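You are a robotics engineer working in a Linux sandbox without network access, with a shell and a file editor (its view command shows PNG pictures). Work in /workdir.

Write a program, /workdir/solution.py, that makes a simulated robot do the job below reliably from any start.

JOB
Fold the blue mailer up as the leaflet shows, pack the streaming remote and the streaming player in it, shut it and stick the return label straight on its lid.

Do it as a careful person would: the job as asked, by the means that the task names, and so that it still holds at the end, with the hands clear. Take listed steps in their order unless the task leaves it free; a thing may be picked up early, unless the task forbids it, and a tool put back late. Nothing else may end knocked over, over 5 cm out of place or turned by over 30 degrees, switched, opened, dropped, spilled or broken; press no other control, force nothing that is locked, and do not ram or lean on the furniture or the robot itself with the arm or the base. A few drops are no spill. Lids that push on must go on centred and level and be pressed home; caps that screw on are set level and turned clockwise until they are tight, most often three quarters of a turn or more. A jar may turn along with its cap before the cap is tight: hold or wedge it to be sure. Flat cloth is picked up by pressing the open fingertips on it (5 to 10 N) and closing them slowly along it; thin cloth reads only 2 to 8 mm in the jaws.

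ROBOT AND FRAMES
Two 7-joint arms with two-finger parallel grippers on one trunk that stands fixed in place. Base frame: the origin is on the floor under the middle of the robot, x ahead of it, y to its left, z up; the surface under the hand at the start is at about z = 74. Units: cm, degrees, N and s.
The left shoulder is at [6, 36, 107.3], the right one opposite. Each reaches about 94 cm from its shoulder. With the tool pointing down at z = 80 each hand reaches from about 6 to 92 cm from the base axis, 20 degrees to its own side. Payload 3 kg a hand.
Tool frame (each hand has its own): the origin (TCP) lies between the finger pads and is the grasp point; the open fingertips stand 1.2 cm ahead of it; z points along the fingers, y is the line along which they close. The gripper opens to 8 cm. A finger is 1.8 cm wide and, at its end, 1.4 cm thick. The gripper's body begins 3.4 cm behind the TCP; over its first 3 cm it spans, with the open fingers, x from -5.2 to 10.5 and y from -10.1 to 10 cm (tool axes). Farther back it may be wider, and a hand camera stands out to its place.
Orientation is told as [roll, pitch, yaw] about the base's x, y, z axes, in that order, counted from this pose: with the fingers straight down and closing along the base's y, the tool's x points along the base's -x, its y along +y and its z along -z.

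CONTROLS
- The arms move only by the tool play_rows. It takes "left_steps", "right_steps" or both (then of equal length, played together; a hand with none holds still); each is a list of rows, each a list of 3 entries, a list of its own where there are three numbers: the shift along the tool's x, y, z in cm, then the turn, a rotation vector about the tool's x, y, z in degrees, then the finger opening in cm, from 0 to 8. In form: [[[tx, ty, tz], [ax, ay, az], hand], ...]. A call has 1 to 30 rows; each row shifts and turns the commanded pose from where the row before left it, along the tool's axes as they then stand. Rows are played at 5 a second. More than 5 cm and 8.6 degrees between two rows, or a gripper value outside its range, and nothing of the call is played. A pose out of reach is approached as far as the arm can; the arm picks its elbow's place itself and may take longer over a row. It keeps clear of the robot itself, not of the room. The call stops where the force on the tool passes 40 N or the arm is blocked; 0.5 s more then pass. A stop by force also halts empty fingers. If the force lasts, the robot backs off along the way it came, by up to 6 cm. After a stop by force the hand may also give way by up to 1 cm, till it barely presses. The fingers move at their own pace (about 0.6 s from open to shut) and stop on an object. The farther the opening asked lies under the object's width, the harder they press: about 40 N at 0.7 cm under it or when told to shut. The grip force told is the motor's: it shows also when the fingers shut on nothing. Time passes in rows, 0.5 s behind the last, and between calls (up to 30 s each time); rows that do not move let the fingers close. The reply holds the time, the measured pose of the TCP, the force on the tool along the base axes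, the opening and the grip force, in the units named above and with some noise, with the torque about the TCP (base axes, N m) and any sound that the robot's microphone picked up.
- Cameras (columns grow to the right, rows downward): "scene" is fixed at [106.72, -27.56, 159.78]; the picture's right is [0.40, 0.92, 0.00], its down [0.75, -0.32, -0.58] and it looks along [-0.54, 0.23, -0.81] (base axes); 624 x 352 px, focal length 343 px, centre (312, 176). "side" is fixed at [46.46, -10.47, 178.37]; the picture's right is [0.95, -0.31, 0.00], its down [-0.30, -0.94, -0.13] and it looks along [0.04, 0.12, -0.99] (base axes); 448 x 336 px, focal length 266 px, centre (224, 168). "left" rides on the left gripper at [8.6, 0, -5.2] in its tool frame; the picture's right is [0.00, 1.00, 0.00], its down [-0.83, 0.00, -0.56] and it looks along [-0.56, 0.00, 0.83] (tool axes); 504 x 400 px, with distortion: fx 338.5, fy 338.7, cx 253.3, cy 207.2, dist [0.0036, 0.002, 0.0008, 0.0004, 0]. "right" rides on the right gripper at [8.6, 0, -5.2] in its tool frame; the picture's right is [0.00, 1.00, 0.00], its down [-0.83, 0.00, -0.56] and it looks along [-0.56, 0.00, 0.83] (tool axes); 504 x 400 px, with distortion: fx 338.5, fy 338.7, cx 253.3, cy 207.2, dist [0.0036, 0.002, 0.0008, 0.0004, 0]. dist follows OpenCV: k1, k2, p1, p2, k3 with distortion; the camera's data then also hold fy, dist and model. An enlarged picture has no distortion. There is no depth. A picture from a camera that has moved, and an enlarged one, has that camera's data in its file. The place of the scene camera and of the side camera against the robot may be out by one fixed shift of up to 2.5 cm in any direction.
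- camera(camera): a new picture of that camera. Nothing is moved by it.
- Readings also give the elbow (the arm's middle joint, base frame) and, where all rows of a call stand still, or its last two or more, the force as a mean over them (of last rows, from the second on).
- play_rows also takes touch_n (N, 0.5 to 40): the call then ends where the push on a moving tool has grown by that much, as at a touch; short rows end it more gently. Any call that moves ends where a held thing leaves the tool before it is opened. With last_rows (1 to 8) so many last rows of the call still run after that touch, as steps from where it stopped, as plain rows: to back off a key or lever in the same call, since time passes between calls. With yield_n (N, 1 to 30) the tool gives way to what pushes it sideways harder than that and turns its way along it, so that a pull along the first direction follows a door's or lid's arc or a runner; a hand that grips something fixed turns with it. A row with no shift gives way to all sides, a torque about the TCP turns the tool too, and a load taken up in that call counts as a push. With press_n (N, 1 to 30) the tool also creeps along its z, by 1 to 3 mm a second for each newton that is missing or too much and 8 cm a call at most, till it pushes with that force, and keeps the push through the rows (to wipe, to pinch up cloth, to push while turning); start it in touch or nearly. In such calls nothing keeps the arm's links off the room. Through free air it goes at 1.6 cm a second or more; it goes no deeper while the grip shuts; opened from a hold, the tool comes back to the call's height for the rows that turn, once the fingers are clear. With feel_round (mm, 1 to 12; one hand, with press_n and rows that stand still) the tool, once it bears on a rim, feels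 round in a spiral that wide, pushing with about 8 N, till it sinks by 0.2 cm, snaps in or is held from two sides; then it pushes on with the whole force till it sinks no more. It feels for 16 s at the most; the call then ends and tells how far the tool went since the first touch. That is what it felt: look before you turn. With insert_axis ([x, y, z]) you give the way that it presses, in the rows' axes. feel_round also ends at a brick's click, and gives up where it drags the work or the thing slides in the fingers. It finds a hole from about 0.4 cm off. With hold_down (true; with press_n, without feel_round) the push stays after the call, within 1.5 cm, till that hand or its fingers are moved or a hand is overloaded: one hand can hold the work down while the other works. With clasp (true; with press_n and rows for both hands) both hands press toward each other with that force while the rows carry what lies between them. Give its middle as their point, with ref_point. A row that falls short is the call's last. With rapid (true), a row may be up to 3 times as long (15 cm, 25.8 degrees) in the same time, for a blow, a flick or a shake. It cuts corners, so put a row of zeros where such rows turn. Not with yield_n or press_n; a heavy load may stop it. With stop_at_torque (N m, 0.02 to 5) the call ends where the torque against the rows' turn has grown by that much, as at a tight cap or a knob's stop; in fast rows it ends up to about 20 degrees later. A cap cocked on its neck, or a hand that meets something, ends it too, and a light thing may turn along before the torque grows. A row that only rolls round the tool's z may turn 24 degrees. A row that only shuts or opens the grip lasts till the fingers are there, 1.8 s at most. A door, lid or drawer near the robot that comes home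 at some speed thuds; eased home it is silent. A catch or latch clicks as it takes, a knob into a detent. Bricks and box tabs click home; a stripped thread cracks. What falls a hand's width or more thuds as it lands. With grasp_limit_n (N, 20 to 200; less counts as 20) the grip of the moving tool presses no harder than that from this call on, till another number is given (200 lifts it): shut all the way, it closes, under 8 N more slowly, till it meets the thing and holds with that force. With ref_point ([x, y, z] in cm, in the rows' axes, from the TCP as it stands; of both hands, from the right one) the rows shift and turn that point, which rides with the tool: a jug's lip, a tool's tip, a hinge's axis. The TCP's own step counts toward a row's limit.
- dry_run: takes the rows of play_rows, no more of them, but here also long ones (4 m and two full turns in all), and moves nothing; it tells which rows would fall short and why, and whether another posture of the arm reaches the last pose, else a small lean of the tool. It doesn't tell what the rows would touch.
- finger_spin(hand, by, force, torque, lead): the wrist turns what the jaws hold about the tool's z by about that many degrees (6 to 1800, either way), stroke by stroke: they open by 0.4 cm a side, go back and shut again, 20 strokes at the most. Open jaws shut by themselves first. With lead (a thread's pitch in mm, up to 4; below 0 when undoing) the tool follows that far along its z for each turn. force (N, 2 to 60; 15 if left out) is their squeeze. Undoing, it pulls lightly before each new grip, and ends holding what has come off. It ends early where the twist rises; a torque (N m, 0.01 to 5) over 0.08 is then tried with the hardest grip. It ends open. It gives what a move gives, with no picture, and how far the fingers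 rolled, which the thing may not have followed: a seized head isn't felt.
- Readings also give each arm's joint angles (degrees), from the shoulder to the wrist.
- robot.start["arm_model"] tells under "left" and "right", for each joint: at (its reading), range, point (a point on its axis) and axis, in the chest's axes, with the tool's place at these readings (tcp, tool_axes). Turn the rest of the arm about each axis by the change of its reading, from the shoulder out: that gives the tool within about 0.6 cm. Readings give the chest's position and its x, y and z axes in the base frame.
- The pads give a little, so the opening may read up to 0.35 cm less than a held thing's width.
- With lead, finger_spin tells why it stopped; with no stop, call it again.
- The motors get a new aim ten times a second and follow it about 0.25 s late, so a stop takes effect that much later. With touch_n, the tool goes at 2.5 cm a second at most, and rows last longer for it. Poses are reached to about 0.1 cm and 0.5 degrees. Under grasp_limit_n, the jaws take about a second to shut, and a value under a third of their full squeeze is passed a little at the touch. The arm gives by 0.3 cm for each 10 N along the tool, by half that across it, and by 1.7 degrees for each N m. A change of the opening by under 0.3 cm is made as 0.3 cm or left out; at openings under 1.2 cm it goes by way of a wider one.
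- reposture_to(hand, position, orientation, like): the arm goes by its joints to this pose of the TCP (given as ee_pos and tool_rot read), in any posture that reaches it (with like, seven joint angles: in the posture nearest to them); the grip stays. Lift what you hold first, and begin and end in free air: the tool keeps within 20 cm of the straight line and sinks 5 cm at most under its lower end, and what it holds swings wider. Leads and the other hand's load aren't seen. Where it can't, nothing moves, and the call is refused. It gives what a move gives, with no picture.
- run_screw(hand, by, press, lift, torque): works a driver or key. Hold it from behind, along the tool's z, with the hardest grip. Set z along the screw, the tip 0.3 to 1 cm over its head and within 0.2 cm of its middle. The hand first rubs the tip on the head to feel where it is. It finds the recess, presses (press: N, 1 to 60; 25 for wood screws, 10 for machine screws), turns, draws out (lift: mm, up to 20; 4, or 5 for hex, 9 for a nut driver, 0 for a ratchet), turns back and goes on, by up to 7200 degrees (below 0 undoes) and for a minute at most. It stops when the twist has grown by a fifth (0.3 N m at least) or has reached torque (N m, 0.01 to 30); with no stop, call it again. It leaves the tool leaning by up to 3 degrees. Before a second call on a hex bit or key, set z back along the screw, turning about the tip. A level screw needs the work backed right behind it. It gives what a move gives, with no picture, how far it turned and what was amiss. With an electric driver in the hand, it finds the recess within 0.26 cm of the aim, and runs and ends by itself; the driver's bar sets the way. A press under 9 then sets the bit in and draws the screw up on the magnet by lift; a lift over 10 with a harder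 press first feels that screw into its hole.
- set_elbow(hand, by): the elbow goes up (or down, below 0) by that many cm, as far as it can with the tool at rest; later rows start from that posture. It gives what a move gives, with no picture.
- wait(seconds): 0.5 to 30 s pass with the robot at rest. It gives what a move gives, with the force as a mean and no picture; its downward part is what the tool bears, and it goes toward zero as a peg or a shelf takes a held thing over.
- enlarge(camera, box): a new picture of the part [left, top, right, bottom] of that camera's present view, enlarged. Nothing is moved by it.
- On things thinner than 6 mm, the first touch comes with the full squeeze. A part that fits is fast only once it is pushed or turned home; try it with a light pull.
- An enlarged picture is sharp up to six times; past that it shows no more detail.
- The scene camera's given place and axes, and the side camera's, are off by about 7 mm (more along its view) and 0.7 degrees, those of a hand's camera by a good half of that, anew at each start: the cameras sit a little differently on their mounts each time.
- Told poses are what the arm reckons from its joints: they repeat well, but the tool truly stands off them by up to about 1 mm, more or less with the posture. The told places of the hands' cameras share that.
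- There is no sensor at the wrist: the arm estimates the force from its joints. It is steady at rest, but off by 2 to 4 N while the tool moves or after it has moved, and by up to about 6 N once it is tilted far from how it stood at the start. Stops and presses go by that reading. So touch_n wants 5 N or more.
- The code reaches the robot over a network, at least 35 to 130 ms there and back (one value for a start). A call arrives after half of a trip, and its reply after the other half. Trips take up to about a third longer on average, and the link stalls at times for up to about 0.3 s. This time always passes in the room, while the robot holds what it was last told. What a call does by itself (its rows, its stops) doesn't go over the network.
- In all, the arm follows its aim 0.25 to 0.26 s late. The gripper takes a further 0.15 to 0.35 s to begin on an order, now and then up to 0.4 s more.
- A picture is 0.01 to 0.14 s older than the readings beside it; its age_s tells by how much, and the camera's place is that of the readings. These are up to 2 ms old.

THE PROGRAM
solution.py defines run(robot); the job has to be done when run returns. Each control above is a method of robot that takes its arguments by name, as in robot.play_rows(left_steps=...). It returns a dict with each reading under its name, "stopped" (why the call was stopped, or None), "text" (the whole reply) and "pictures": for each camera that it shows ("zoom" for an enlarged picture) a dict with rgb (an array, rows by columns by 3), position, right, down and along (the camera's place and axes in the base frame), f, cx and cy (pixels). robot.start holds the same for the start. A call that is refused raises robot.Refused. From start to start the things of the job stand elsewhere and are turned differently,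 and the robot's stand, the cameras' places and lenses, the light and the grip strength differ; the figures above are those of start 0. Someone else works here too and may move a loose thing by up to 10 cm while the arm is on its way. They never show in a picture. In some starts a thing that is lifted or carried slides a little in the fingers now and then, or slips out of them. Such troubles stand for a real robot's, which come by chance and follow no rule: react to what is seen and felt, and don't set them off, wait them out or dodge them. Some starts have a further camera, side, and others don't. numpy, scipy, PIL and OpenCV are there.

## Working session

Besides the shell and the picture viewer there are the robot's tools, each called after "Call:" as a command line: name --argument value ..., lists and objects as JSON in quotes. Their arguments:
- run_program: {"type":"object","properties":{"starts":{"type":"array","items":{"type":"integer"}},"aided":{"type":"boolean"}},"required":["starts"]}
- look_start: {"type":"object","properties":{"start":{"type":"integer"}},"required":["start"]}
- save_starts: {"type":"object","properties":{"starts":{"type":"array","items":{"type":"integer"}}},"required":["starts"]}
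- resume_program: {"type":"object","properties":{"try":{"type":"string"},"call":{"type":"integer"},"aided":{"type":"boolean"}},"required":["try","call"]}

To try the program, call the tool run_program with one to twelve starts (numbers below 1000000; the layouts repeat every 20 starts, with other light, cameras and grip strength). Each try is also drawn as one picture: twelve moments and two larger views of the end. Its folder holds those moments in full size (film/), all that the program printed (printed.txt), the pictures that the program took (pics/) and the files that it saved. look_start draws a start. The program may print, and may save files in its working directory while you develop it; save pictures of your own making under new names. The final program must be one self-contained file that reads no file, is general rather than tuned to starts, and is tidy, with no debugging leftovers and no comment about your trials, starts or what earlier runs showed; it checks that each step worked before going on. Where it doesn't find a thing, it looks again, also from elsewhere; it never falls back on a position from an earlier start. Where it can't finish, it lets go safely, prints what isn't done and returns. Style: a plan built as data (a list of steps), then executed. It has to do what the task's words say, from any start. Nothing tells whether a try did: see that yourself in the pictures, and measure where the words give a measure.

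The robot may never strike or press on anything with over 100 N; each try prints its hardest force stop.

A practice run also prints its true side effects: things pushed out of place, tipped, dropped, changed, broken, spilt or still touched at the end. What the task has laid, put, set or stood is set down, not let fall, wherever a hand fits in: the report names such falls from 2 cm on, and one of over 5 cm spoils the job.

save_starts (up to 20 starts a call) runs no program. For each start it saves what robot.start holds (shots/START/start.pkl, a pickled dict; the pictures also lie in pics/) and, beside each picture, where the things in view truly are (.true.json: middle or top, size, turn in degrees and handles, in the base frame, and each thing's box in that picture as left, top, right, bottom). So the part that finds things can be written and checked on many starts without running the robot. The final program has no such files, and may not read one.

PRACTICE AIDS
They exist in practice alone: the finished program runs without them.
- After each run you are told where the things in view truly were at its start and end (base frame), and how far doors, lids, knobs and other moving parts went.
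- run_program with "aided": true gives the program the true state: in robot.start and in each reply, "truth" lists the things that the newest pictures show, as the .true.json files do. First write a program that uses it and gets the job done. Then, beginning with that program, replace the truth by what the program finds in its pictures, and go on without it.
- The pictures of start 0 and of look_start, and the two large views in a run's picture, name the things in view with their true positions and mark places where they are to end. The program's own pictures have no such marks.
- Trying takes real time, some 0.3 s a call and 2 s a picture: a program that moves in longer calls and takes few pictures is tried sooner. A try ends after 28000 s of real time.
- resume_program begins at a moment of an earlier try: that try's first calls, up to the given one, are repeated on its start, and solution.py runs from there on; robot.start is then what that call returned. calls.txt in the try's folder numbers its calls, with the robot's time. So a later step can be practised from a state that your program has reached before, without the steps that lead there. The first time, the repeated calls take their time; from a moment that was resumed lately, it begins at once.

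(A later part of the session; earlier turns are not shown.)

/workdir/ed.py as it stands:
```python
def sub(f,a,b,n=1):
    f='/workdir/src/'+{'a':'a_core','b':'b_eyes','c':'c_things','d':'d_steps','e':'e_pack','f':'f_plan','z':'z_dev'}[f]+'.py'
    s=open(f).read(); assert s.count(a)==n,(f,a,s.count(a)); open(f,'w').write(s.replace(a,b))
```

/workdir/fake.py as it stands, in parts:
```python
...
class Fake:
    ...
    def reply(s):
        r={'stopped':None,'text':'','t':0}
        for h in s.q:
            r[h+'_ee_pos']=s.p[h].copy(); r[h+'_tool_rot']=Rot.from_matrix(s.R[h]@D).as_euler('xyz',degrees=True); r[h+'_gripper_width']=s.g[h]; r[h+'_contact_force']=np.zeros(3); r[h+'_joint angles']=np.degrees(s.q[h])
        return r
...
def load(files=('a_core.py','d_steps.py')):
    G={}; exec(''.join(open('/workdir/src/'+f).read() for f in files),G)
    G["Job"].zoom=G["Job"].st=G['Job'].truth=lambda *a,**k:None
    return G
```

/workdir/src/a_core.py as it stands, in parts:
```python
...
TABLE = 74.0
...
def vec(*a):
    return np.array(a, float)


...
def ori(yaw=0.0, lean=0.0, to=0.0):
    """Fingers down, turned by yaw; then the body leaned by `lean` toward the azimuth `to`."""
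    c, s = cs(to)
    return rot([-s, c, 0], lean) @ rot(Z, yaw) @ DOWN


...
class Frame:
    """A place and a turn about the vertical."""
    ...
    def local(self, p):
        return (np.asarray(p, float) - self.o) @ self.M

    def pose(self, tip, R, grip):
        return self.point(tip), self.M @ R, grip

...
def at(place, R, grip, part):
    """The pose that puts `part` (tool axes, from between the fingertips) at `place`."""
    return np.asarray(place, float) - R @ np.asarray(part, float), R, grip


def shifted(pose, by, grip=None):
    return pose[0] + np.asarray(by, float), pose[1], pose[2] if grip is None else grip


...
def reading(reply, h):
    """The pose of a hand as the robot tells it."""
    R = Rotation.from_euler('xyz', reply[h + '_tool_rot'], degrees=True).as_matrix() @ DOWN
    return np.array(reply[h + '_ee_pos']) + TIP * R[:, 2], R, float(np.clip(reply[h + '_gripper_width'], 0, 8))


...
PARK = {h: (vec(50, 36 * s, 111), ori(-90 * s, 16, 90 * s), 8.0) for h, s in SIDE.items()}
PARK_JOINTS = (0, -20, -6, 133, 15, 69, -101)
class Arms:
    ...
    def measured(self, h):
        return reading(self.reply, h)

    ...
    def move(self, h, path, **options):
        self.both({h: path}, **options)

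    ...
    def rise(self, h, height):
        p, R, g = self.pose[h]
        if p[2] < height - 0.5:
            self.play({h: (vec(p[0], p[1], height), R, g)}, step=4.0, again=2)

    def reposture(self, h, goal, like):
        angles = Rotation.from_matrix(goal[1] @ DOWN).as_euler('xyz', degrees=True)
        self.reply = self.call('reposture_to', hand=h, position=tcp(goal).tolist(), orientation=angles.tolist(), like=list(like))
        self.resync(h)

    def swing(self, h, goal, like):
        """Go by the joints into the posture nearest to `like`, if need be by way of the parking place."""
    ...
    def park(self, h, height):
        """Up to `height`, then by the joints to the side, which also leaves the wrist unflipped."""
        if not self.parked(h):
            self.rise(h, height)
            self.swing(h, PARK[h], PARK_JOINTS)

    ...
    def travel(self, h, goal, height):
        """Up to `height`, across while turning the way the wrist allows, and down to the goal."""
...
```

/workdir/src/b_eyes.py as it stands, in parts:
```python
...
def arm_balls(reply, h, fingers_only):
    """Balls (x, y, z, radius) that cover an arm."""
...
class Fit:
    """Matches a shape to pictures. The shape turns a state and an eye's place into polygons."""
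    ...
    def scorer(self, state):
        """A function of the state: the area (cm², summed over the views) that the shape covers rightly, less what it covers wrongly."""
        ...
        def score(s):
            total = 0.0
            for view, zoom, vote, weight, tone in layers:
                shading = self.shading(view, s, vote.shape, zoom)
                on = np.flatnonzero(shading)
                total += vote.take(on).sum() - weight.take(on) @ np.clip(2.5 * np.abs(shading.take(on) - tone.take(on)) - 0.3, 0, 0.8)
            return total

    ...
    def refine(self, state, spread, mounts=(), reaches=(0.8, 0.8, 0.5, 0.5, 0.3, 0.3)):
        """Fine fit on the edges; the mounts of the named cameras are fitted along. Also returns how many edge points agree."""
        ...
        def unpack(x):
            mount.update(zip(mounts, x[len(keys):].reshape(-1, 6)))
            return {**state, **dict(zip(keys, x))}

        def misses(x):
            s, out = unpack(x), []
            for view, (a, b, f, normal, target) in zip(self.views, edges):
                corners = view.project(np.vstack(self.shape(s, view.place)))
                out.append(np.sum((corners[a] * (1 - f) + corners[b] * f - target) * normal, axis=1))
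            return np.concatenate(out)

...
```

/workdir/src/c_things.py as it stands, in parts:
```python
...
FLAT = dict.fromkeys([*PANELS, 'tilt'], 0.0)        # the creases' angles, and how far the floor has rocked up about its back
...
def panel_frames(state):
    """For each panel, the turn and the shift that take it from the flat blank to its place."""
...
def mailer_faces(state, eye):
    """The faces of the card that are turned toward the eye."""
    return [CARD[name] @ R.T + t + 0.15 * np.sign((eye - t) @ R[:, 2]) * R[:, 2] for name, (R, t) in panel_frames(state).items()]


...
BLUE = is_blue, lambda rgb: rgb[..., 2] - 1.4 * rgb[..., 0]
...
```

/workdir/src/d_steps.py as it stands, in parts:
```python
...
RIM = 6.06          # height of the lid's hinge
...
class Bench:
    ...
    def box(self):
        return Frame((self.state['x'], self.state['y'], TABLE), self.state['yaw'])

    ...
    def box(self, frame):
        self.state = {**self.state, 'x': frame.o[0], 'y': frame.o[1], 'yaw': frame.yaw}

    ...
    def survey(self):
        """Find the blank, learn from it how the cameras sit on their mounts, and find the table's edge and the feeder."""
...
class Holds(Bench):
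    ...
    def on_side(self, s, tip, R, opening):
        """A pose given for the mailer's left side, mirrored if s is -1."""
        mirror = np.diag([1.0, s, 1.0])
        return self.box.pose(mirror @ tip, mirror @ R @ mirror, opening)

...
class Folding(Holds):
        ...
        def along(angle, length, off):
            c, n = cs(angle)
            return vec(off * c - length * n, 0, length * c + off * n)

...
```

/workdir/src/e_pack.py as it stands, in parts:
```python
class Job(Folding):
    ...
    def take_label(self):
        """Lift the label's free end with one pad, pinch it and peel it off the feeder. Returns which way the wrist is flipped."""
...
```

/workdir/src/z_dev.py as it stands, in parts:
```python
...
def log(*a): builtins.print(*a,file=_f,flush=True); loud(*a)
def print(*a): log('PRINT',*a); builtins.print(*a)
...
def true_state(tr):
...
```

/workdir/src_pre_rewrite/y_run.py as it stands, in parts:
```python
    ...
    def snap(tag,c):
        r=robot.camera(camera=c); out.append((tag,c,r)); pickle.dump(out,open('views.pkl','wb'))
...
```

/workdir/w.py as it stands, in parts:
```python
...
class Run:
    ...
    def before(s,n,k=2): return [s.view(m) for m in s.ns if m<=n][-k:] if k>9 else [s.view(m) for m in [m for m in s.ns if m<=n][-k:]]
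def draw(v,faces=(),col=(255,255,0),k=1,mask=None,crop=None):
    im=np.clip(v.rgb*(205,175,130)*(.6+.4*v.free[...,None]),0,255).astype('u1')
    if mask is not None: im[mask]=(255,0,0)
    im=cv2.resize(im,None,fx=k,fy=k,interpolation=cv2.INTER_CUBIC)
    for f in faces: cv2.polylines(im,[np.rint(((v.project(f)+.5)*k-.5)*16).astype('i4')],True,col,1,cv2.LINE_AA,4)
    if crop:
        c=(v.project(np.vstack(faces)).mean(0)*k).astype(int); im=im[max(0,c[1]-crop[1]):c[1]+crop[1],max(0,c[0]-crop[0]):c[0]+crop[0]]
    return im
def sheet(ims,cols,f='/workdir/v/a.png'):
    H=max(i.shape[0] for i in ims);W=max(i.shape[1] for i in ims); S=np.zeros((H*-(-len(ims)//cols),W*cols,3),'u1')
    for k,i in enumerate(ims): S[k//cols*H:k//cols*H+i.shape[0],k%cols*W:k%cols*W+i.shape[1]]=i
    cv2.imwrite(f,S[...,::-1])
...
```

```bash
cd /workdir && ./lo 090_start34 21 170; ./lo 090_start30 21 170 | tail -12; python3 - <<'E'
import pickle
from w import *
for r in ('090_start34','090_start30','089_start3','089_start6'):
    R=Run(r); C=pickle.load(open(R.d+'/calls.pkl','rb')); n0=R.snap[21]['n']; n1=R.snap[22]['n']; print(r)
    for n in range(n0,n1):
        if n in C and 'truth' in C[n][2]:
            s,A=true_state(C[n][2]['truth']); l=A.get('return label')
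            if l and 'x' in s: B=Frame((s['x'],s['y'],74),s['yaw']); print('  ',n,'box %.1f %.1f %.1f'%(s['x'],s['y'],s['yaw']),'label',B.local(l['centre']).round(1),round(l['yaw']+90-s['yaw']),'tilt',l['tilt'],'tip',B.local(reading(C[n][2],'right')[0]).round(1),C[n][2]['right_gripper_width'],C[n][2]['right_contact_force'])
E
```

```text
== 21 lay the label on the lid @531 t1216 real1948
  find@533 the label ([61.44, -31.12, 81.5], 16.3) true [61.5, -31.0, 81.5] 16.0 tilt 0
   [take_label:1265 @534] r:[  2.2 -41.8  14.9] F[-2 -2  5] g7.97 | (55.30 9.70 0.0) 
   [take_label:1265 @535] r:[  2.2 -41.8  14.9] F[-2 -2  5] g3.97 | (55.30 9.70 0.0) 
   [take_label:1266 @536] r:[  4.9 -41.    7.3] F[-3 -2  4] g3.97 | (55.30 9.70 0.0) 
   [take_label:1267 @537] r:[  4.1 -41.2   8.8] F[-2 -1  2] g1.22 | (55.30 9.70 0.0) 
   [take_label:1268 @538] r:[  4.  -41.2   8.9] F[-2 -3  2] g0.03 | (55.30 9.70 0.0) 
   [take_label:1269 @539] r:[  5.5 -40.8  12.5] F[-2 -2  0] g0.03 | (55.30 9.70 0.0) 
   [take_label:1270 @540] r:[  4.7 -41.   16.5] F[ 0 -1  1] g0.03 | (55.30 9.70 0.0) 
   [lay_label:1280 @541] r:[-0.7 -2.  17.1] F[-2 -2  4] g0.02 | (55.30 9.68 -0.6) LT=92
   [lay_label:1280 @542] r:[-0.7 -2.  17.1] F[-2 -2  3] g0.02 | (55.30 9.68 -0.6) LT=92
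   [lay_label:1282 @544] r:[-0.7 -1.9 11.3] F[-2 -2  5] g0.02 | (55.30 9.68 -0.6) LT=92
   [lay_label:1283 @545] r:[-2.6 -2.   7.7] F[-1 -1  2] g0.02 | (55.21 9.71 -0.0) 
   [lay_label:1284 @546] r:[-2.  -2.   8.4] F[-1 -1  2] g1.81 | (55.11 9.71 -0.0) LT=92
   [lay_label:1285 @547] r:[-5.9 -2.   8.4] F[-1 -2  4] g1.81 | (52.14 9.10 -9.5) LT=92
   [let_up:755 @548] r:[-10.9  -2.   14.9] F[-2 -1  2] g1.81 | (51.17 9.04 -13.5) LT=92
  find@552 the label ([50.86, 6.83, 80.16], -13.0) true [50.8, 6.9, 80.1] -13.0 tilt 3
  look@556 m0 (51.11 8.93 -12.4)  | err (-0.07 -0.09 0.9) tuck+4 LT-12 LI+12 
   [take_label:1268 @570] r:[ -8.5 -38.5   8.7] F[-2  1  1] g0.03 | (52.80 3.10 -1.0) 
   [take_label:1269 @571] r:[ -6.8 -38.9  12.4] F[-1 -1  0] g0.03 | (52.80 3.10 -1.0) 
   [take_label:1270 @572] r:[ -7.6 -38.8  16.3] F[0 0 2] g0.03 | (52.80 3.10 -1.0) 
   [lay_label:1280 @573] r:[-0.7 -2.  17.1] F[ 0 -1  2] g0.03 | (52.80 3.08 -0.6) LT=90
   [lay_label:1280 @574] r:[-0.6 -2.  17. ] F[-1 -1  2] g0.03 | (52.80 3.08 -0.6) LT=90
   [lay_label:1282 @576] r:[-0.8 -2.  11.2] F[1 0 3] g0.03 | (52.80 3.08 -0.6) LT=90
   [lay_label:1283 @577] r:[-2.7 -2.   7.6] F[0 1 2] g0.03 | (52.70 3.03 -0.6) 
   [lay_label:1284 @578] r:[-2.1 -2.1  8.2] F[-1 -1  1] g1.82 | (52.59 3.06 -0.9) 
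   [lay_label:1285 @579] r:[-6.  -1.9  8.3] F[1 0 2] g1.82 | (52.59 3.04 -1.0) LT=90
   [let_up:755 @580] r:[-11.   -2.   14.8] F[0 0 1] g1.82 | (52.59 3.04 -1.0) LT=90
  find@584 the label ([52.11, 1.09, 80.16], -1.0) true [52.0, 1.1, 80.1] -1.0 tilt 3
  look@588 m0 (52.49 2.91 -0.6) lid=84 | err (-0.11 -0.19 0.4) LT-10 LI+11 
090_start34
   532 box 55.3 9.7 -0.5 label [  6.5 -40.6   7.5] 16 tilt 0 tip [ -2.8 -47.7  42.6] 7.97 [-0.8, 1.0, 2.3]
   534 box 55.3 9.7 0.0 label [  6.2 -40.7   7.5] 16 tilt 0 tip [  2.2 -42.   14.9] 7.97 [-1.9, -2.3, 5.1]
   535 box 55.3 9.7 0.0 label [  6.2 -40.7   7.5] 16 tilt 0 tip [  2.2 -41.9  14.9] 3.97 [-2.5, -2.2, 5.0]
   536 box 55.3 9.7 0.0 label [  6.2 -40.7   7.5] 16 tilt 0 tip [  4.9 -41.2   7.3] 3.97 [-2.6, -1.9, 3.9]
   537 box 55.3 9.7 0.0 label [  6.5 -40.6   8.5] 16 tilt 0 tip [  4.  -41.4   8.8] 1.22 [-2.0, -1.2, 2.3]
   538 box 55.3 9.7 0.0 label [  6.8 -40.5   8.7] 16 tilt 7 tip [  4.  -41.4   8.9] 0.03 [-2.2, -2.7, 2.1]
   539 box 55.3 9.7 0.0 label [  7.5 -40.3  10.5] 16 tilt 45 tip [  5.5 -40.9  12.5] 0.03 [-2.2, -2.0, 0.1]
   540 box 55.3 9.7 0.0 label [  6.5 -40.7  14.3] 16 tilt 49 tip [  4.7 -41.2  16.5] 0.03 [-0.5, -1.1, 0.9]
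   541 box 55.3 9.7 -0.6 label [ 1.3 -2.2 14.7] 0 tilt 50 tip [-0.7 -2.1 17.1] 0.02 [-2.0, -1.9, 3.6]
   542 box 55.3 9.7 -0.6 label [ 1.3 -2.1 14.7] 1 tilt 50 tip [-0.7 -2.1 17.1] 0.02 [-1.8, -1.6, 3.4]
   544 box 55.3 9.7 -0.6 label [ 1.6 -2.1  9.2] 1 tilt 45 tip [-0.7 -2.1 11.3] 0.02 [-2.5, -2.2, 4.6]
   545 box 55.2 9.7 -0.0 label [ 0.5 -2.1  7.4] 0 tilt 6 tip [-2.5 -2.2  7.7] 0.02 [-1.0, -1.2, 2.2]
   546 box 55.1 9.7 -0.0 label [ 0.6 -2.1  7.4] 0 tilt 3 tip [-1.8 -2.2  8.4] 1.81 [-1.5, -0.7, 1.8]
   547 box 52.1 9.1 -9.5 label [ 0.3 -2.2  7.4] 1 tilt 22 tip [-2.4 -2.   8.4] 1.81 [-0.7, -1.6, 3.7]
   548 box 51.2 9.0 -13.5 label [ 0.1 -2.2  6.1] 0 tilt 3 tip [-6.2 -3.  14.9] 1.81 [-2.3, -0.8, 2.1]
   549 box 51.2 9.0 -13.3 label [ 0.1 -2.2  6.1] 0 tilt 3 tip [  9.2 -44.1  37. ] 1.81 [-0.7, 0.3, 1.2]
   550 box 51.2 9.0 -13.3 label [ 0.1 -2.2  6.1] 0 tilt 3 tip [  9.2 -44.1  37. ] 8.0 [0.4, 0.7, 1.4]
   551 box 51.2 9.0 -13.0 label [ 0.1 -2.1  6.1] 0 tilt 3 tip [  8.9 -44.1  36.9] 8.0 [1.0, 0.5, 1.9]
   553 box 51.2 9.0 -13.3 label [ 0.1 -2.2  6.1] 0 tilt 3 tip [  9.2 -44.1  36.9] 8.0 [1.3, 0.1, 1.6]
   554 box 51.2 9.0 -13.3 label [ 0.1 -2.2  6.1] 0 tilt 3 tip [  9.2 -44.1  36.9] 8.0 [1.2, 0.1, 1.5]
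090_start30
   564 box 52.8 3.1 -1.0 label [ -6.  -39.2   7.5] -14 tilt 0 tip [-14.9 -41.3  42.6] 8.01 [1.0, 0.6, 0.3]
   566 box 52.8 3.1 -1.0 label [ -6.  -39.2   7.5] -14 tilt 0 tip [ -9.7 -38.2  14.9] 8.01 [-0.4, 0.4, 2.3]
   567 box 52.8 3.1 -1.0 label [ -6.  -39.2   7.5] -14 tilt 0 tip [ -9.9 -38.3  15. ] 3.99 [0.5, 0.5, 1.9]
   568 box 52.8 3.1 -1.0 label [ -6.  -39.2   7.5] -14 tilt 0 tip [ -7.2 -39.1   7.2] 3.99 [-1.3, 0.9, 1.0]
   569 box 52.8 3.1 -1.0 label [ -5.7 -39.3   8.5] -14 tilt 0 tip [ -8.1 -38.8   8.8] 1.23 [1.1, -0.2, 1.2]
   570 box 52.8 3.1 -1.0 label [ -5.4 -39.3   8.8] -14 tilt 3 tip [ -8.3 -38.8   8.7] 0.03 [-2.1, 0.7, 1.4]
   571 box 52.8 3.1 -1.0 label [ -4.7 -39.5  10.6] -15 tilt 46 tip [ -6.6 -39.2  12.4] 0.03 [-0.6, -0.9, 0.1]
   572 box 52.8 3.1 -1.0 label [ -5.7 -39.2  14.4] -15 tilt 50 tip [ -7.4 -39.   16.3] 0.03 [0.1, -0.4, 1.8]
   573 box 52.8 3.1 -0.6 label [ 0.8 -2.  15.1] 0 tilt 50 tip [-0.8 -2.1 17.1] 0.03 [-0.5, -0.9, 2.4]
   574 box 52.8 3.1 -0.6 label [ 0.9 -2.1 15.1] 0 tilt 50 tip [-0.7 -2.2 17. ] 0.03 [-1.0, -1.1, 1.8]
   576 box 52.8 3.1 -0.6 label [ 0.8 -2.   9.3] 0 tilt 48 tip [-0.9 -2.2 11.2] 0.03 [0.5, -0.1, 2.8]
   577 box 52.7 3.0 -0.6 label [-0.1 -1.9  7.5] 0 tilt 12 tip [-2.7 -2.1  7.6] 0.03 [-0.1, 0.6, 2.0]
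   578 box 52.6 3.1 -0.9 label [-0.2 -2.   7.6] 0 tilt 23 tip [-1.9 -2.2  8.2] 1.82 [-1.2, -0.6, 0.7]
   579 box 52.6 3.0 -1.0 label [-0.6 -2.   6.1] 0 tilt 3 tip [-5.9 -2.1  8.3] 1.82 [0.6, 0.1, 1.8]
   580 box 52.6 3.0 -1.0 label [-0.6 -2.   6.1] 0 tilt 3 tip [-10.8  -2.2  14.8] 1.82 [0.1, -0.1, 0.6]
   581 box 52.6 3.1 -1.0 label [-0.6 -2.   6.1] 0 tilt 3 tip [ -1.9 -39.1  36.9] 1.82 [0.5, -0.9, -1.1]
   582 box 52.6 3.1 -1.0 label [-0.6 -2.   6.1] 0 tilt 3 tip [ -1.9 -39.1  37.1] 7.94 [1.1, -0.7, 0.2]
   583 box 52.6 3.1 -1.0 label [-0.6 -2.   6.1] 0 tilt 3 tip [ -1.9 -39.2  37. ] 7.94 [0.5, -0.5, 0.2]
   585 box 52.6 3.1 -1.0 label [-0.6 -2.   6.1] 0 tilt 3 tip [ -1.9 -39.2  37. ] 7.94 [0.4, -0.4, 0.4]
   586 box 52.6 3.1 -1.0 label [-0.6 -2.   6.1] 0 tilt 3 tip [ -1.9 -39.2  37. ] 7.94 [0.5, -0.3, 0.3]
089_start3
   587 box 53.3 11.5 0.6 label [  3.1 -41.8   7.5] 22 tilt 0 tip [ -1.7 -49.5  42.6] 7.97 [-2.8, -0.8, 0.2]
   589 box 53.3 11.5 1.0 label [  2.8 -41.8   7.5] 22 tilt 0 tip [ -1.  -43.2  15. ] 7.97 [0.1, -0.4, 1.5]
   590 box 53.3 11.5 1.0 label [  2.8 -41.8   7.5] 22 tilt 0 tip [ -1.  -43.2  14.8] 3.97 [-0.5, -0.2, 0.8]
   591 box 53.3 11.5 1.0 label [  2.8 -41.8   7.5] 22 tilt 0 tip [  1.6 -42.2   7.2] 3.97 [-1.6, 0.1, -0.8]
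   592 box 53.3 11.5 1.0 label [  3.1 -41.7   8.5] 22 tilt 0 tip [  0.7 -42.5   8.8] 1.15 [-0.4, -0.8, -2.3]
   593 box 53.3 11.5 1.0 label [  3.2 -41.6   8.7] 21 tilt 3 tip [  0.6 -42.6   8.7] 0.03 [-2.9, -1.8, -1.7]
   594 box 53.3 11.5 1.0 label [  4.  -41.3  10.5] 21 tilt 45 tip [  2.1 -42.   12.4] 0.03 [-0.3, -0.6, -1.7]
   595 box 53.3 11.5 1.0 label [  3.1 -41.8  14.2] 21 tilt 50 tip [  1.4 -42.4  16.4] 0.03 [0.1, -0.9, -1.0]
   596 box 53.3 11.5 0.6 label [ 1.3 -2.2 14.8] -1 tilt 50 tip [-0.6 -2.1 17.1] 0.03 [-0.1, -1.0, -0.7]
   597 box 53.3 11.5 0.6 label [ 1.3 -2.2 14.7] 0 tilt 50 tip [-0.7 -2.1 17. ] 0.03 [0.2, -0.2, 0.4]
   600 box 53.3 11.5 0.6 label [ 1.5 -2.2  9.2] 0 tilt 44 tip [-0.6 -2.2 11.2] 0.03 [-0.9, -0.3, 0.8]
   603 box 53.1 11.4 0.6 label [ 0.6 -2.1  7.3] 0 tilt 4 tip [-2.4 -2.1  7.6] 0.03 [0.2, -0.3, 1.2]
   604 box 53.2 11.5 0.6 label [ 0.4 -2.2  7.5] -1 tilt 20 tip [-1.8 -2.1  8.3] 1.82 [-0.7, -1.3, -1.2]
   605 box 53.2 11.5 0.6 label [ 0.1 -2.2  6.2] -1 tilt 3 tip [-5.8 -2.1  8.3] 1.82 [0.8, -1.1, 0.1]
   606 box 53.2 11.5 0.6 label [ 0.1 -2.2  6.2] -1 tilt 3 tip [-10.8  -2.1  14.8] 1.82 [0.6, -0.1, 0.0]
   607 box 53.2 11.5 0.2 label [ 0.1 -2.2  6.2] 0 tilt 3 tip [ -3.4 -47.5  37. ] 1.82 [-2.6, -0.5, 1.0]
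   608 box 53.2 11.5 0.2 label [ 0.1 -2.2  6.2] 0 tilt 3 tip [ -3.5 -47.4  37. ] 8.0 [-2.8, -0.9, 1.2]
   609 box 53.2 11.5 0.0 label [ 0.1 -2.2  6.2] 0 tilt 3 tip [ -3.2 -47.5  37. ] 8.0 [-2.6, 0.2, 0.7]
   611 box 53.2 11.5 0.3 label [ 0.1 -2.2  6.2] 0 tilt 3 tip [ -3.5 -47.4  37. ] 8.0 [-3.4, -0.2, 1.3]
   612 box 53.2 11.5 0.3 label [ 0.1 -2.2  6.2] 0 tilt 3 tip [ -3.5 -47.4  37. ] 8.0 [-3.2, 0.0, 1.3]
089_start6
   493 box 55.5 -0.2 1.0 label [  9.2 -50.1   7.5] 14 tilt 0 tip [  1.  -37.8  42.6] 7.96 [-1.0, -1.5, -0.9]
   495 box 55.5 -0.2 1.0 label [  9.2 -50.1   7.5] 14 tilt 0 tip [  5.3 -51.3  14.9] 7.96 [3.8, 0.3, -0.4]
   496 box 55.5 -0.2 1.0 label [  9.2 -50.1   7.5] 14 tilt 0 tip [  5.4 -51.3  15. ] 3.96 [3.6, -0.4, -0.7]
   497 box 55.5 -0.2 1.0 label [  9.2 -50.1   7.5] 14 tilt 0 tip [  7.9 -50.6   7.1] 3.96 [0.1, -1.8, 0.4]
   498 box 55.5 -0.2 1.0 label [  9.5 -50.1   8.4] 14 tilt 0 tip [  7.  -50.9   8.6] 1.16 [1.7, -0.3, -0.3]
   499 box 55.5 -0.2 1.0 label [  9.6 -50.    8.6] 14 tilt 3 tip [  6.9 -50.9   8.7] 0.04 [-1.9, -0.2, -0.1]
   500 box 55.5 -0.2 1.0 label [ 10.5 -49.8  10.4] 13 tilt 43 tip [  8.5 -50.5  12.3] 0.04 [2.5, -1.8, -2.3]
   501 box 55.5 -0.2 1.0 label [  9.5 -50.1  14.1] 13 tilt 50 tip [  7.8 -50.7  16.3] 0.04 [0.9, -0.5, -3.5]
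   502 box 55.5 -0.2 1.1 label [ 1.4 -1.9 14.8] 1 tilt 50 tip [-0.6 -2.2 17. ] 0.04 [3.3, 0.3, 0.0]
   503 box 55.5 -0.2 1.1 label [ 1.4 -1.9 14.9] 0 tilt 50 tip [-0.6 -2.2 17.1] 0.04 [3.1, -0.1, -1.1]
   506 box 55.5 -0.2 1.1 label [ 1.7 -1.8  9.2] 0 tilt 44 tip [-0.6 -2.1 11.2] 0.04 [3.0, 0.0, 1.5]
   509 box 55.6 -0.2 0.8 label [ 0.4 -1.9  7.3] 0 tilt 8 tip [-2.5 -2.2  7.7] 0.04 [2.9, 0.4, -1.1]
   510 box 55.5 -0.2 0.8 label [ 0.5 -1.9  7.4] 0 tilt 6 tip [-1.9 -2.2  8.3] 1.84 [1.2, -0.5, -0.6]
   511 box 55.4 -0.2 1.2 label [ 0.1 -1.9  6.1] 0 tilt 1 tip [-5.7 -2.2  8.3] 1.84 [2.6, -2.2, -2.3]
   512 box 55.4 -0.2 1.2 label [ 0.1 -1.9  6.1] 0 tilt 1 tip [-10.6  -2.2  14.8] 1.84 [2.7, -0.2, -0.9]
   513 box 55.4 -0.2 0.9 label [ 0.  -1.9  6.1] 0 tilt 1 tip [ -6.  -35.7  37. ] 1.84 [2.6, 0.3, 1.2]
   514 box 55.4 -0.2 0.9 label [ 0.  -1.9  6.1] 0 tilt 1 tip [ -6.  -35.7  37. ] 7.96 [2.6, 0.5, 1.3]
   515 box 55.4 -0.2 1.0 label [ 0.1 -1.9  6.1] 0 tilt 1 tip [ -6.  -35.7  37. ] 7.96 [2.3, 0.8, 1.3]
   517 box 55.4 -0.2 0.9 label [ 0.  -1.9  6.1] 0 tilt 1 tip [ -6.  -35.7  37. ] 7.96 [2.1, 0.7, 0.2]
   518 box 55.4 -0.2 0.9 label [ 0.  -1.9  6.1] 0 tilt 1 tip [ -6.  -35.7  37. ] 7.96 [2.2, 0.7, 0.4]
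```

```bash
cd /workdir && python3 - <<'E'
from w import *
R=Run('090_start22'); C=pickle.load(open(R.d+'/calls.pkl','rb')); ims=[]
b,sh,ch,T,k,e,lk=C['look',228]
t={**e,**T}
for v in R.before(228,4):
    ims.append(draw(v,[f for f,n in zip(mailer_faces(t,v.place),panel_frames(t)) if n==('front ear',1)],(0,255,0),k=2,crop=(200,150)))
    ims.append(draw(v,[f for f,n in zip(mailer_faces(e,v.place),panel_frames(e)) if n==('front ear',1)],(255,255,0),k=2,crop=(200,150)))
sheet(ims,4)
fit=Fit(mailer_faces,R.before(228,4),*BLUE); sc=fit.scorer(e)
print([(a,round(sc({**e,('front ear',1):a}))) for a in range(20,110,8)])
fit=Fit(mailer_faces,R.before(228,2),*BLUE); sc=fit.scorer(e)
print([(a,round(sc({**e,('front ear',1):a}))) for a in range(20,110,8)])
E
```

```text
[(20, 2882), (28, 2885), (36, 2889), (44, 2894), (52, 2900), (60, 2906), (68, 2912), (76, 2909), (84, 2902), (92, 2898), (100, 2893), (108, 2888)]
[(20, 1188), (28, 1191), (36, 1196), (44, 1201), (52, 1205), (60, 1209), (68, 1213), (76, 1211), (84, 1207), (92, 1205), (100, 1202), (108, 1199)]
```

View /workdir/v/a.png

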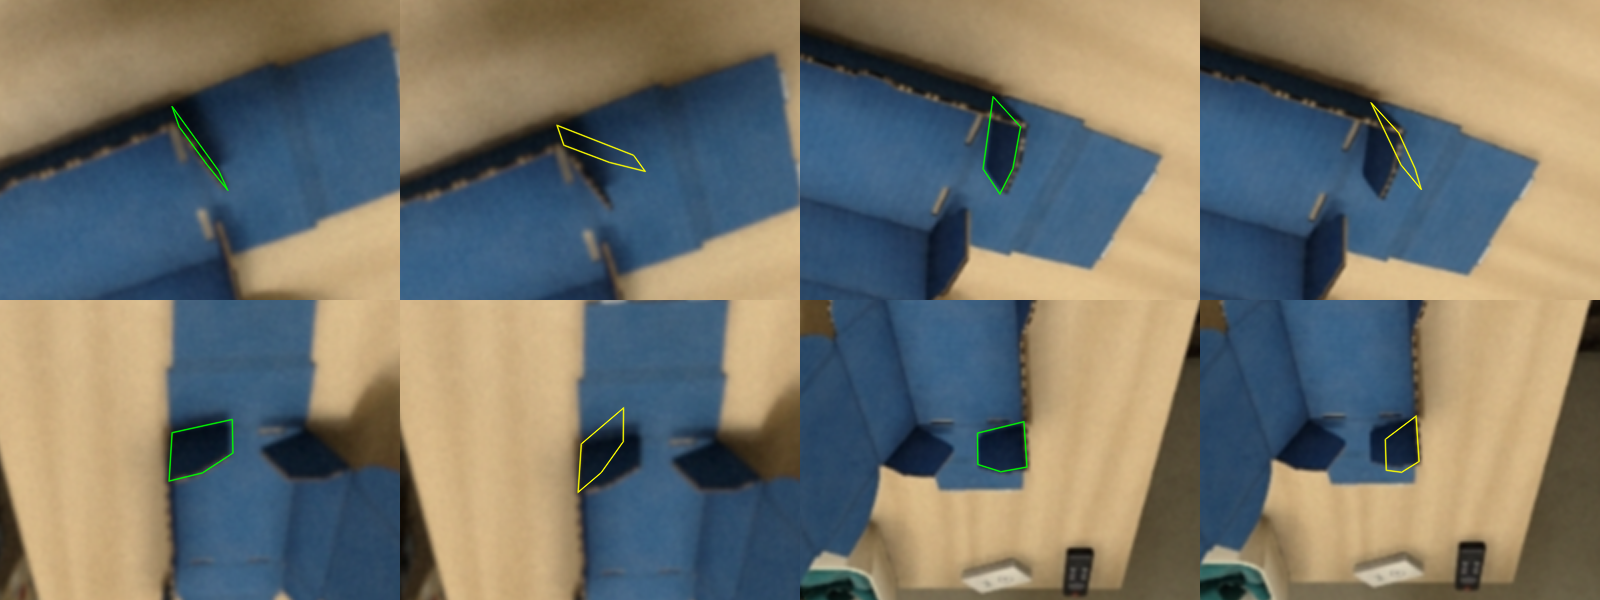

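```bash
cd /workdir && cat reg.py; nproc
```

```text
"regression of look() over saved runs"
from w import *
import os
from multiprocessing import Pool
os.environ['OMP_NUM_THREADS']='1'; cv2.setNumThreads(1)
def lockd(s): return {('outer',s):90,('top',s):80,('inner',s):100,('front ear',s):90,('back ear',s):90}
def one(a):
    r,n=a; R=Run(r); C=pickle.load(open(R.d+'/calls.pkl','rb')); rec=C['look',n]
    before,shape,changed,T,k,e=rec[:6]; before={'tilt':0.,**before}; shape={'tilt':0.,**shape}
    m=max(x for x in C if isinstance(x,int) and x<=n); T={**true_state(C[m][2]['truth'])[0],**T} if 'truth' in C[m][2] else T
    if len(rec)>6: fixed=rec[6]
    else:
        fixed={}
        for s in (1,-1):
            if T.get(('inner',s),0)>80 or shape['inner',s]>80 or changed.get(('inner',s),0)>80 and '085' not in r or r=='086_start12' and n>396 and s<0: fixed.update(lockd(s))
        if ('outer',1) in fixed and ('outer',-1) in fixed: fixed.update(front=89,back=88)
    J=Bench.__new__(Bench); vs={v.name:v for v in R.before(n,k)}; J.state,J.shape,J.locked=before,shape,fixed; J.view=lambda h:vs[h]
    J.arms=type('A',(),{'parked':lambda s,h:h in vs})(); t=time.time(); M=[]
    def mis(s,st): M.append(_m(s,st)); return M[-1]
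    Fit.misfit=mis
    try: J.look(changed); bad=''
    except Trouble: bad='FAIL'
    e=J.state; err=[e[k]-T[k] for k in('x','y','yaw')] if 'x' in T else [0,0,0]
    off=['%s%+.0f'%(short(k),e[k]-T[k]) for k in FLAT if k in T and abs(e[k]-T[k])>(5 if isinstance(k,str) else 9)]
    flag=bad or off or max(abs(err[0]),abs(err[1]),abs(err[2])/4)>.25 or len(M)>1
    return (f'{r} {n} k{k} m{"/".join("%.0f"%m for m in M)} {time.time()-t:.0f}s {bad} (%.2f %.2f %.1f) '%tuple(err)+' '.join(off)) if flag else time.time()-t
_m=Fit.misfit
if __name__=='__main__':
    jobs=[]
    for r in sys.argv[1:]:
        if ':' in r: jobs+=[(r.split(':')[0],int(n)) for n in r.split(':')[1].split(',')]
        else: jobs+=[(r,k[1]) for k in pickle.load(open(glob.glob(f'/workdir/runs/{r}*')[0]+'/calls.pkl','rb')) if isinstance(k,tuple)]
    out=Pool(2).map(one,jobs,1); ok=[o for o in out if not isinstance(o,str)]
    print(*[o for o in out if isinstance(o,str)],sep='\n'); print(len(ok),'fine, mean time %.1f'%np.mean(ok or [0]))
2
```

```bash
cd /workdir && (OMP_NUM_THREADS=1 python3 reg.py 089_start3 089_start6 090_start21 090_start22 090_start30 090_start34 > reg_old.txt 2>&1; cat reg_old.txt | cut -c1-120)
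```

```text
089_start3 203 k2 m0 2s  (0.14 -0.01 -0.5) LFE-18
089_start3 216 k2 m0 2s  (0.13 -0.02 -0.3) LFE-13
089_start3 329 k2 m0 1s  (0.21 -0.12 -0.6) LT-13
089_start3 404 k2 m0 1s  (0.24 -0.11 -0.1) LT-11 LI+12
089_start3 428 k2 m0 1s  (0.27 -0.05 -0.3) LT-11 LI+12
089_start3 451 k4 m0 1s  (0.26 0.03 -0.4) LT-11 LI+12
089_start3 478 k2 m0 1s  (0.39 -0.07 -0.1) LT-11 LI+12
089_start3 500 k2 m0 1s  (0.37 -0.07 0.1) LT-11 LI+12
089_start3 518 k2 m6 1s  (0.35 -0.12 -0.2) LT-11 LI+12
089_start3 538 k2 m2 1s  (0.10 -0.04 -0.6) LT-11 LI+12
089_start3 548 k4 m1 1s  (0.08 -0.08 -0.5) LT-11 LI+12
089_start3 558 k4 m2 1s  (0.05 -0.07 -0.6) LT-11 LI+12
089_start3 578 k2 m0 1s  (0.03 -0.08 -0.3) LT-11 LI+12
089_start3 586 k2 m0 1s  (0.05 -0.13 -0.3) lid-6 LT-11 LI+12
089_start3 614 k2 m0 1s  (0.11 -0.12 -0.3) lid-6 LT-11 LI+12
089_start3 633 k2 m0 1s  (0.11 -0.08 -0.1) lid-7 LT-11 LI+12
089_start6 214 k2 m0 1s  (0.07 -0.08 0.5) LFE-23
089_start6 241 k2 m0 2s  (0.14 -0.15 0.5) LFE-14
089_start6 264 k2 m0 1s  (0.10 -0.12 0.3) LFE-10
089_start6 315 k2 m0 1s  (0.12 -0.23 -0.4) LFE-10
089_start6 342 k2 m0 1s  (0.31 -0.13 -0.4) 
089_start6 360 k2 m0 1s  (0.28 -0.17 -0.4) 
089_start6 378 k2 m0 1s  (0.24 -0.21 -0.5) LT-14
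089_start6 402 k2 m0 1s  (0.09 -0.14 0.2) LT-14
089_start6 424 k2 m1 1s  (0.09 -0.16 -0.2) LT-14
089_start6 446 k2 m0 1s  (0.26 -0.12 0.0) LT-14
089_start6 464 k2 m0 1s  (0.15 -0.20 0.5) LT-14
089_start6 484 k2 m1 1s  (0.13 -0.14 0.3) LT-14
089_start6 492 k2 m1 1s  (0.11 -0.18 0.3) LT-14
089_start6 520 k2 m0 1s  (0.10 -0.19 0.4) LT-14
089_start6 539 k2 m0 1s  (0.07 -0.20 0.1) LT-14
090_start21 111 k1 m0 1s  (-0.06 -0.09 0.2) LO-10
090_start21 116 k1 m0 1s  (-0.07 -0.04 0.2) LO-13
090_start21 410 k2 m0 1s  (0.15 -0.01 0.2) LT-14 LI+14
090_start21 434 k2 m0 1s  (0.14 -0.16 0.6) LT-14 LI+14
090_start21 456 k2 m0 1s  (0.31 -0.19 0.2) LT-14 LI+14
090_start21 478 k2 m0 1s  (0.10 -0.06 -0.0) LT-14 LI+14
090_start21 496 k2 m0 1s  (0.18 -0.25 0.2) LT-14 LI+14
090_start21 516 k2 m0 1s  (0.13 -0.16 -0.6) LT-14 LI+14
090_start21 524 k2 m7/0 1s  (0.15 -0.17 -0.8) lid+25 LT-14 LI+14
090_start21 546 k4 m0 1s  (0.15 -0.13 -0.5) LT-14 LI+14
090_start21 565 k4 m0 1s  (0.14 -0.15 -0.5) LT-14 LI+14
090_start21 584 k4 m0 1s  (0.17 -0.14 -0.5) lid+5 LT-14 LI+14
090_start21 594 k4 m0 1s  (0.16 -0.21 -0.6) LT-14 LI+14
090_start22 218 k2 m0 2s  (-0.06 0.03 0.1) LFE-28
090_start22 228 k4 m0 2s  (-0.07 -0.03 0.2) LFE-31
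090_start22 238 k4 m0 2s  (-0.05 0.05 0.2) LFE-28
090_start22 265 k2 m0 2s  (-0.08 0.08 -0.3) LFE-27
090_start22 292 k2 m0 2s  (-0.05 0.06 0.0) LFE-16
090_start22 315 k2 m0 2s  (-0.14 0.00 -0.0) LFE-12
090_start22 568 k4 m15/15/15/15 2s  (-0.11 0.19 0.3) 
090_start30 449 k2 m0 1s  (0.03 -0.10 0.0) LT-10
090_start30 473 k2 m4 1s  (0.00 -0.12 0.3) LT-10 LI+11
090_start30 495 k2 m2 1s  (0.05 0.07 0.7) LT-10 LI+11
090_start30 517 k2 m6 1s  (-0.03 -0.13 0.7) LT-10 LI+11
090_start30 535 k2 m0 1s  (-0.05 -0.15 -0.7) LT-10 RW-10
090_start30 555 k2 m0 1s  (-0.10 -0.14 0.5) LT-10 LI+11
090_start30 563 k2 m0 1s  (-0.09 -0.18 0.4) LT-10 LI+11
090_start30 588 k2 m0 1s  (-0.11 -0.19 0.4) LT-10 LI+11
090_start30 617 k2 m0 1s  (-0.12 -0.15 0.4) LT-10 LI+11
090_start30 623 k2 m0 1s  (-0.10 -0.16 0.3) LT-10 LI+11
090_start34 214 k2 m0 2s  (-0.02 -0.05 0.3) LFE-10
090_start34 308 k2 m0 1s  (-0.14 -0.06 -0.5) LFE-10
090_start34 341 k2 m0 1s  (0.06 -0.08 0.2) LT-23 LFE-9
090_start34 417 k2 m0 1s  (0.04 0.05 0.1) LT-12 LI+12
090_start34 441 k2 m0 1s  (0.07 -0.07 0.5) LT-12 LI+12
090_start34 463 k2 m0 1s  (0.05 -0.10 -0.4) LT-12 LI+12
090_start34 485 k2 m0 1s  (-0.00 -0.08 0.1) LT-12 LI+12
090_start34 503 k2 m0 1s  (-0.01 -0.16 0.2) LT-12 LI+12
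090_start34 523 k2 m4 1s  (0.05 -0.09 0.3) lid+45 tuck+17 LT-12 LI+12
090_start34 531 k2 m0 1s  (0.03 -0.12 0.4) lid-7 tuck+5 LT-12 LI+12
090_start34 556 k2 m0 1s  (-0.07 -0.09 0.9) LT-12 LI+12
090_start34 586 k2 m0 1s  (-0.10 -0.08 0.6) LT-12 LI+12
090_start34 592 k2 m0 1s  (-0.11 -0.11 0.5) LT-12 LI+12
150 fine, mean time 1.2
```

```bash
cd /workdir && python3 - <<'E'
from ed import sub
sub('d','''            found.append(fit.refine(far if score(far) > score(near) + 4 else near, spread)[0])
''','''            rough = far if score(far) > score(near) + 4 else near
            fine = fit.refine(rough, spread)
            for name in FLAT:               # a flap that hardly shows in the outline is better told by its shade
                if abs(fine[name] - rough[name]) > 6:
                    fine = max(fine, {**fine, name: rough[name]}, key=score)
            found.append(fine)
''')
sub('b','''        """Fine fit on the edges; the mounts of the named cameras are fitted along. Also returns how many edge points agree."""''','''        """Fine fit on the edges; the mounts of the named cameras are fitted along."""''')
sub('b','''        return unpack(x), int(np.sum(np.abs(misses(x)) < 0.15))''','''        return unpack(x)''')
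sub('c','''    state, _ = Fit(slab.faces''','''    state = Fit(slab.faces''')
sub('d','''        state, _ = fit.refine(state,''','''        state = fit.refine(state,''')
E
grep -n "refine(" src/*.py | cut -c1-120; OMP_NUM_THREADS=1 python3 reg.py 089_start3 089_start6 090_start21 090_start22 090_start30 090_start34 > reg_new.txt 2>&1; sed -E 's/ LT-1[0-4]//; s/ LI\+1[0-4]//' reg_new.txt | grep -E '\) .*[A-Za-z]|fine' | cut -c1-120
```

```text
src/b_eyes.py:178:    def refine(self, state, spread, mounts=(), reaches=(0.8, 0.8, 0.5, 0.5, 0.3, 0.3)):
src/c_things.py:136:    state = Fit(slab.faces, views, *slab.colour).refine(best[1], {'x': 1, 'y': 1, 'yaw': 8}, reaches
src/d_steps.py:113:            fine = fit.refine(rough, spread)
src/d_steps.py:147:        state = fit.refine(state, {'x': 5, 'y': 5, 'yaw': 10}, HANDS, (3, 2, 1.5, 1, 0.6, 0.4, 0.3, 0
089_start3 216 k2 m0 1s  (0.13 -0.02 -0.3) LFE-13
089_start3 266 k2 m0 1s  (0.08 -0.05 0.1) tuck-7
089_start6 241 k2 m0 2s  (0.14 -0.15 0.5) LFE-14
089_start6 264 k2 m0 2s  (0.10 -0.12 0.3) LFE-10
089_start6 315 k2 m0 1s  (0.12 -0.23 -0.4) LFE-10
090_start21 111 k1 m0 1s  (-0.06 -0.09 0.2) LO-10
090_start21 116 k1 m0 1s  (-0.07 -0.04 0.2) LO-13
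090_start21 272 k2 m2 2s  (0.04 -0.06 -0.0) tuck-5
090_start21 380 k2 m0 1s  (0.07 -0.24 -0.2) LW+9
090_start21 584 k4 m0 1s  (0.17 -0.14 -0.5) lid+5
090_start22 292 k2 m0 2s  (-0.05 0.06 0.0) LFE-16
090_start22 315 k2 m0 2s  (-0.14 0.00 -0.0) LFE-12
090_start22 432 k2 m0 1s  (0.02 -0.01 -0.1) RW+12
090_start30 535 k2 m0 1s  (-0.05 -0.15 -0.7) RW-10
090_start34 124 k1 m0 1s  (-0.12 -0.07 0.3) F+8
090_start34 214 k2 m0 2s  (-0.02 -0.05 0.3) LFE-10
090_start34 308 k2 m0 1s  (-0.14 -0.06 -0.5) LFE-10
090_start34 341 k2 m0 1s  (0.06 -0.08 0.2) LT-23 LFE-9
090_start34 523 k2 m0 1s  (0.05 -0.09 0.3) tuck+17
090_start34 531 k2 m0 1s  (0.03 -0.12 0.4) tuck+5
151 fine, mean time 1.3
```

```bash
cd /workdir && cat > e.py <<'E'
def EXP(job):
    arms,h=job.arms,'right'; job.survey(); job.park()
    J=lambda h='right': np.round(arms.reply[h+'_joint angles']).astype(int).tolist()
    rp=arms.reposture; N=[]
    def cnt(*a):
        try: rp(*a); N.append('ok')
        except job.robot.Refused as e: N.append('REF'); raise
    arms.reposture=cnt
    s0=job.take_label(); start=arms.pose[h]; q0=J()
    for x,y,u,lean in ((55,10,3,45),(55,0,3,45),(52.5,3,3,45),(55,12,3,50),(55,-1,3,50),(55,5,-3.9,45)):
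      for s in (1,-1):
        job.box=box=Frame((x,y,TABLE+1),0)
        def pose2(u, z, opening=0.0): return box.pose(*at((u, -2, RIM + z), ori(-90 * s, 45, 180), opening, (0, -s * opening / 2, 0)))
        N.clear()
        try:
            arms.travel('left',job.on_side(1,vec(u,8.7,6.85),ori(-90,lean,90),0.0),TABLE+12)
            arms.swing(h, pose2(-0.7, 11), (20, 10, 10, 140, -110, 35, 60 if s < 0 else -120)); N.append('|')
            arms.move(h,[pose2(-0.7,5.2),pose2(-2.6,1.6),pose2(-6.5,1.6)],rest=2); e=np.linalg.norm(arms.measured(h)[0]-arms.pose[h][0])
            A,B=arm_balls(arms.reply,'left',False)[:17],arm_balls(arms.reply,'right',False)[:17]
            gap=(np.linalg.norm(A[:,None,:3]-B[None,:,:3],axis=-1)-A[:,None,3]-B[None,:,3]).min()
            arms.move(h,shifted(pose2(-11.5,8.1),0*Z)); arms.rise(h,TABLE+18); b=J()
            arms.reposture(h,PARK[h],PARK_JOINTS); arms.swing(h,start,q0)
            log('L',x,y,u,lean,s,*N,'err %.2f gap %.1f'%(e,gap),b,J('left'))
        except (Trouble,job.robot.Refused) as e:
            log('L',x,y,u,lean,s,*N,'FAIL',e,J()); arms.rise(h,TABLE+25)
E
./mk exp=e.py
```

```text
(no output)
```

Call:
run_program --starts '[21]' --aided true

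```text
start 21: the program ran to its end; ended at 387 s after 167 calls; force stops 0; side effects: rp label is still touched; picture: runs/094_start21/film.png
truly, at the start (base frame, cm): blue mailer middle [44.9, 0.5, 74.1], turned -106.0 degrees; streaming remote middle [42.2, 32.7, 74.8], turned -138.0 degrees; blue mailer inside top [45.3, 0.4, 74.3], turned -106.0 degrees; streaming player middle [54.8, 36.5, 74.8], turned -20.0 degrees; return label middle [51.5, -31.8, 81.5], turned -64.0 degrees; blue mailer left inner wall middle [49.9, 18.6, 74.1], turned to 0.0 degrees (shut 90.0, open 0.0); blue mailer left wall top middle [49.1, 15.5, 74.1], turned to 0.0 degrees (shut 90.0, open 0.0); blue mailer left outer wall middle [48.2, 12.4, 74.1], turned to -0.0 degrees (shut 90.0, open 0.0); blue mailer left back ear middle [55.9, 9.3, 74.1], turned to 0.0 degrees (shut 90.0, open 0.0); blue mailer right back ear middle [49.8, -12.6, 74.1], turned to 0.0 degrees (shut 90.0, open 0.0); blue mailer left front ear middle [40.0, 13.7, 74.1], turned to -0.0 degrees (shut 90.0, open 0.0); label feeder middle [55.1, -30.0, 77.7], turned -64.0 degrees; blue mailer right lid wing middle [58.1, -13.9, 74.1], turned to 0.0 degrees (shut 90.0, open 0.0); blue mailer right outer wall middle [41.6, -11.3, 74.1], turned to -0.0 degrees (shut 90.0, open 0.0); blue mailer right wall top middle [40.7, -14.5, 74.1], turned to 0.0 degrees (shut 90.0, open 0.0); blue mailer left lid wing middle [63.7, 6.1, 74.1], turned to 0.0 degrees (shut 90.0, open 0.0)
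truly, at the end (base frame, cm): blue mailer middle [44.9, 0.5, 74.1], turned -106.0 degrees; streaming remote middle [42.2, 32.7, 74.8], turned -138.0 degrees; blue mailer inside top [45.3, 0.4, 74.3], turned -106.0 degrees; streaming player middle [54.8, 36.5, 74.8], turned -20.0 degrees; return label middle [52.1, -30.3, 87.3], turned -55.0 degrees; blue mailer left wall top middle [49.1, 15.5, 74.1], turned to 0.0 degrees (shut 90.0, open 0.0); blue mailer left outer wall middle [48.2, 12.4, 74.1], turned to -0.0 degrees (shut 90.0, open 0.0); blue mailer left inner wall middle [49.9, 18.6, 74.1], turned to 0.0 degrees (shut 90.0, open 0.0); blue mailer left back ear middle [55.9, 9.3, 74.1], turned to 0.0 degrees (shut 90.0, open 0.0); blue mailer left front ear middle [40.0, 13.7, 74.1], turned to -0.0 degrees (shut 90.0, open 0.0); label feeder middle [55.1, -30.0, 77.7], turned -64.0 degrees; blue mailer left lid wing middle [63.7, 6.1, 74.1], turned to 0.0 degrees (shut 90.0, open 0.0); blue mailer back wall middle [53.0, -1.7, 74.1], turned to -0.0 degrees (shut 90.0, open 0.0); blue mailer front wall middle [36.9, 2.7, 74.1], turned to 0.0 degrees (shut 90.0, open 0.0); blue mailer lid middle [60.9, -3.9, 74.1], turned to -0.0 degrees (shut 90.0, open 0.0); blue mailer right inner wall middle [39.9, -17.6, 74.1], turned to 0.0 degrees (shut 90.0, open 0.0)
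truly, parts that move: blue mailer left inner wall turns from 90 (shut) to 0 (open) degrees: 0 at the start, 0 to 0 on the way, 0 at the end; blue mailer left wall top turns from 90 (shut) to 0 (open) degrees: 0 at the start, 0 to 0 on the way, 0 at the end; blue mailer left outer wall turns from 90 (shut) to 0 (open) degrees: -0 at the start, -0 to -0 on the way, -0 at the end; blue mailer left back ear turns from 90 (shut) to 0 (open) degrees: 0 at the start, 0 to 0 on the way, 0 at the end; blue mailer right back ear turns from 90 (shut) to 0 (open) degrees: 0 at the start, 0 to 0 on the way, 0 at the end; blue mailer left front ear turns from 90 (shut) to 0 (open) degrees: -0 at the start, -0 to -0 on the way, -0 at the end; blue mailer right lid wing turns from 90 (shut) to 0 (open) degrees: 0 at the start, 0 to 0 on the way, 0 at the end; blue mailer right outer wall turns from 90 (shut) to 0 (open) degrees: -0 at the start, -0 to -0 on the way, -0 at the end
```

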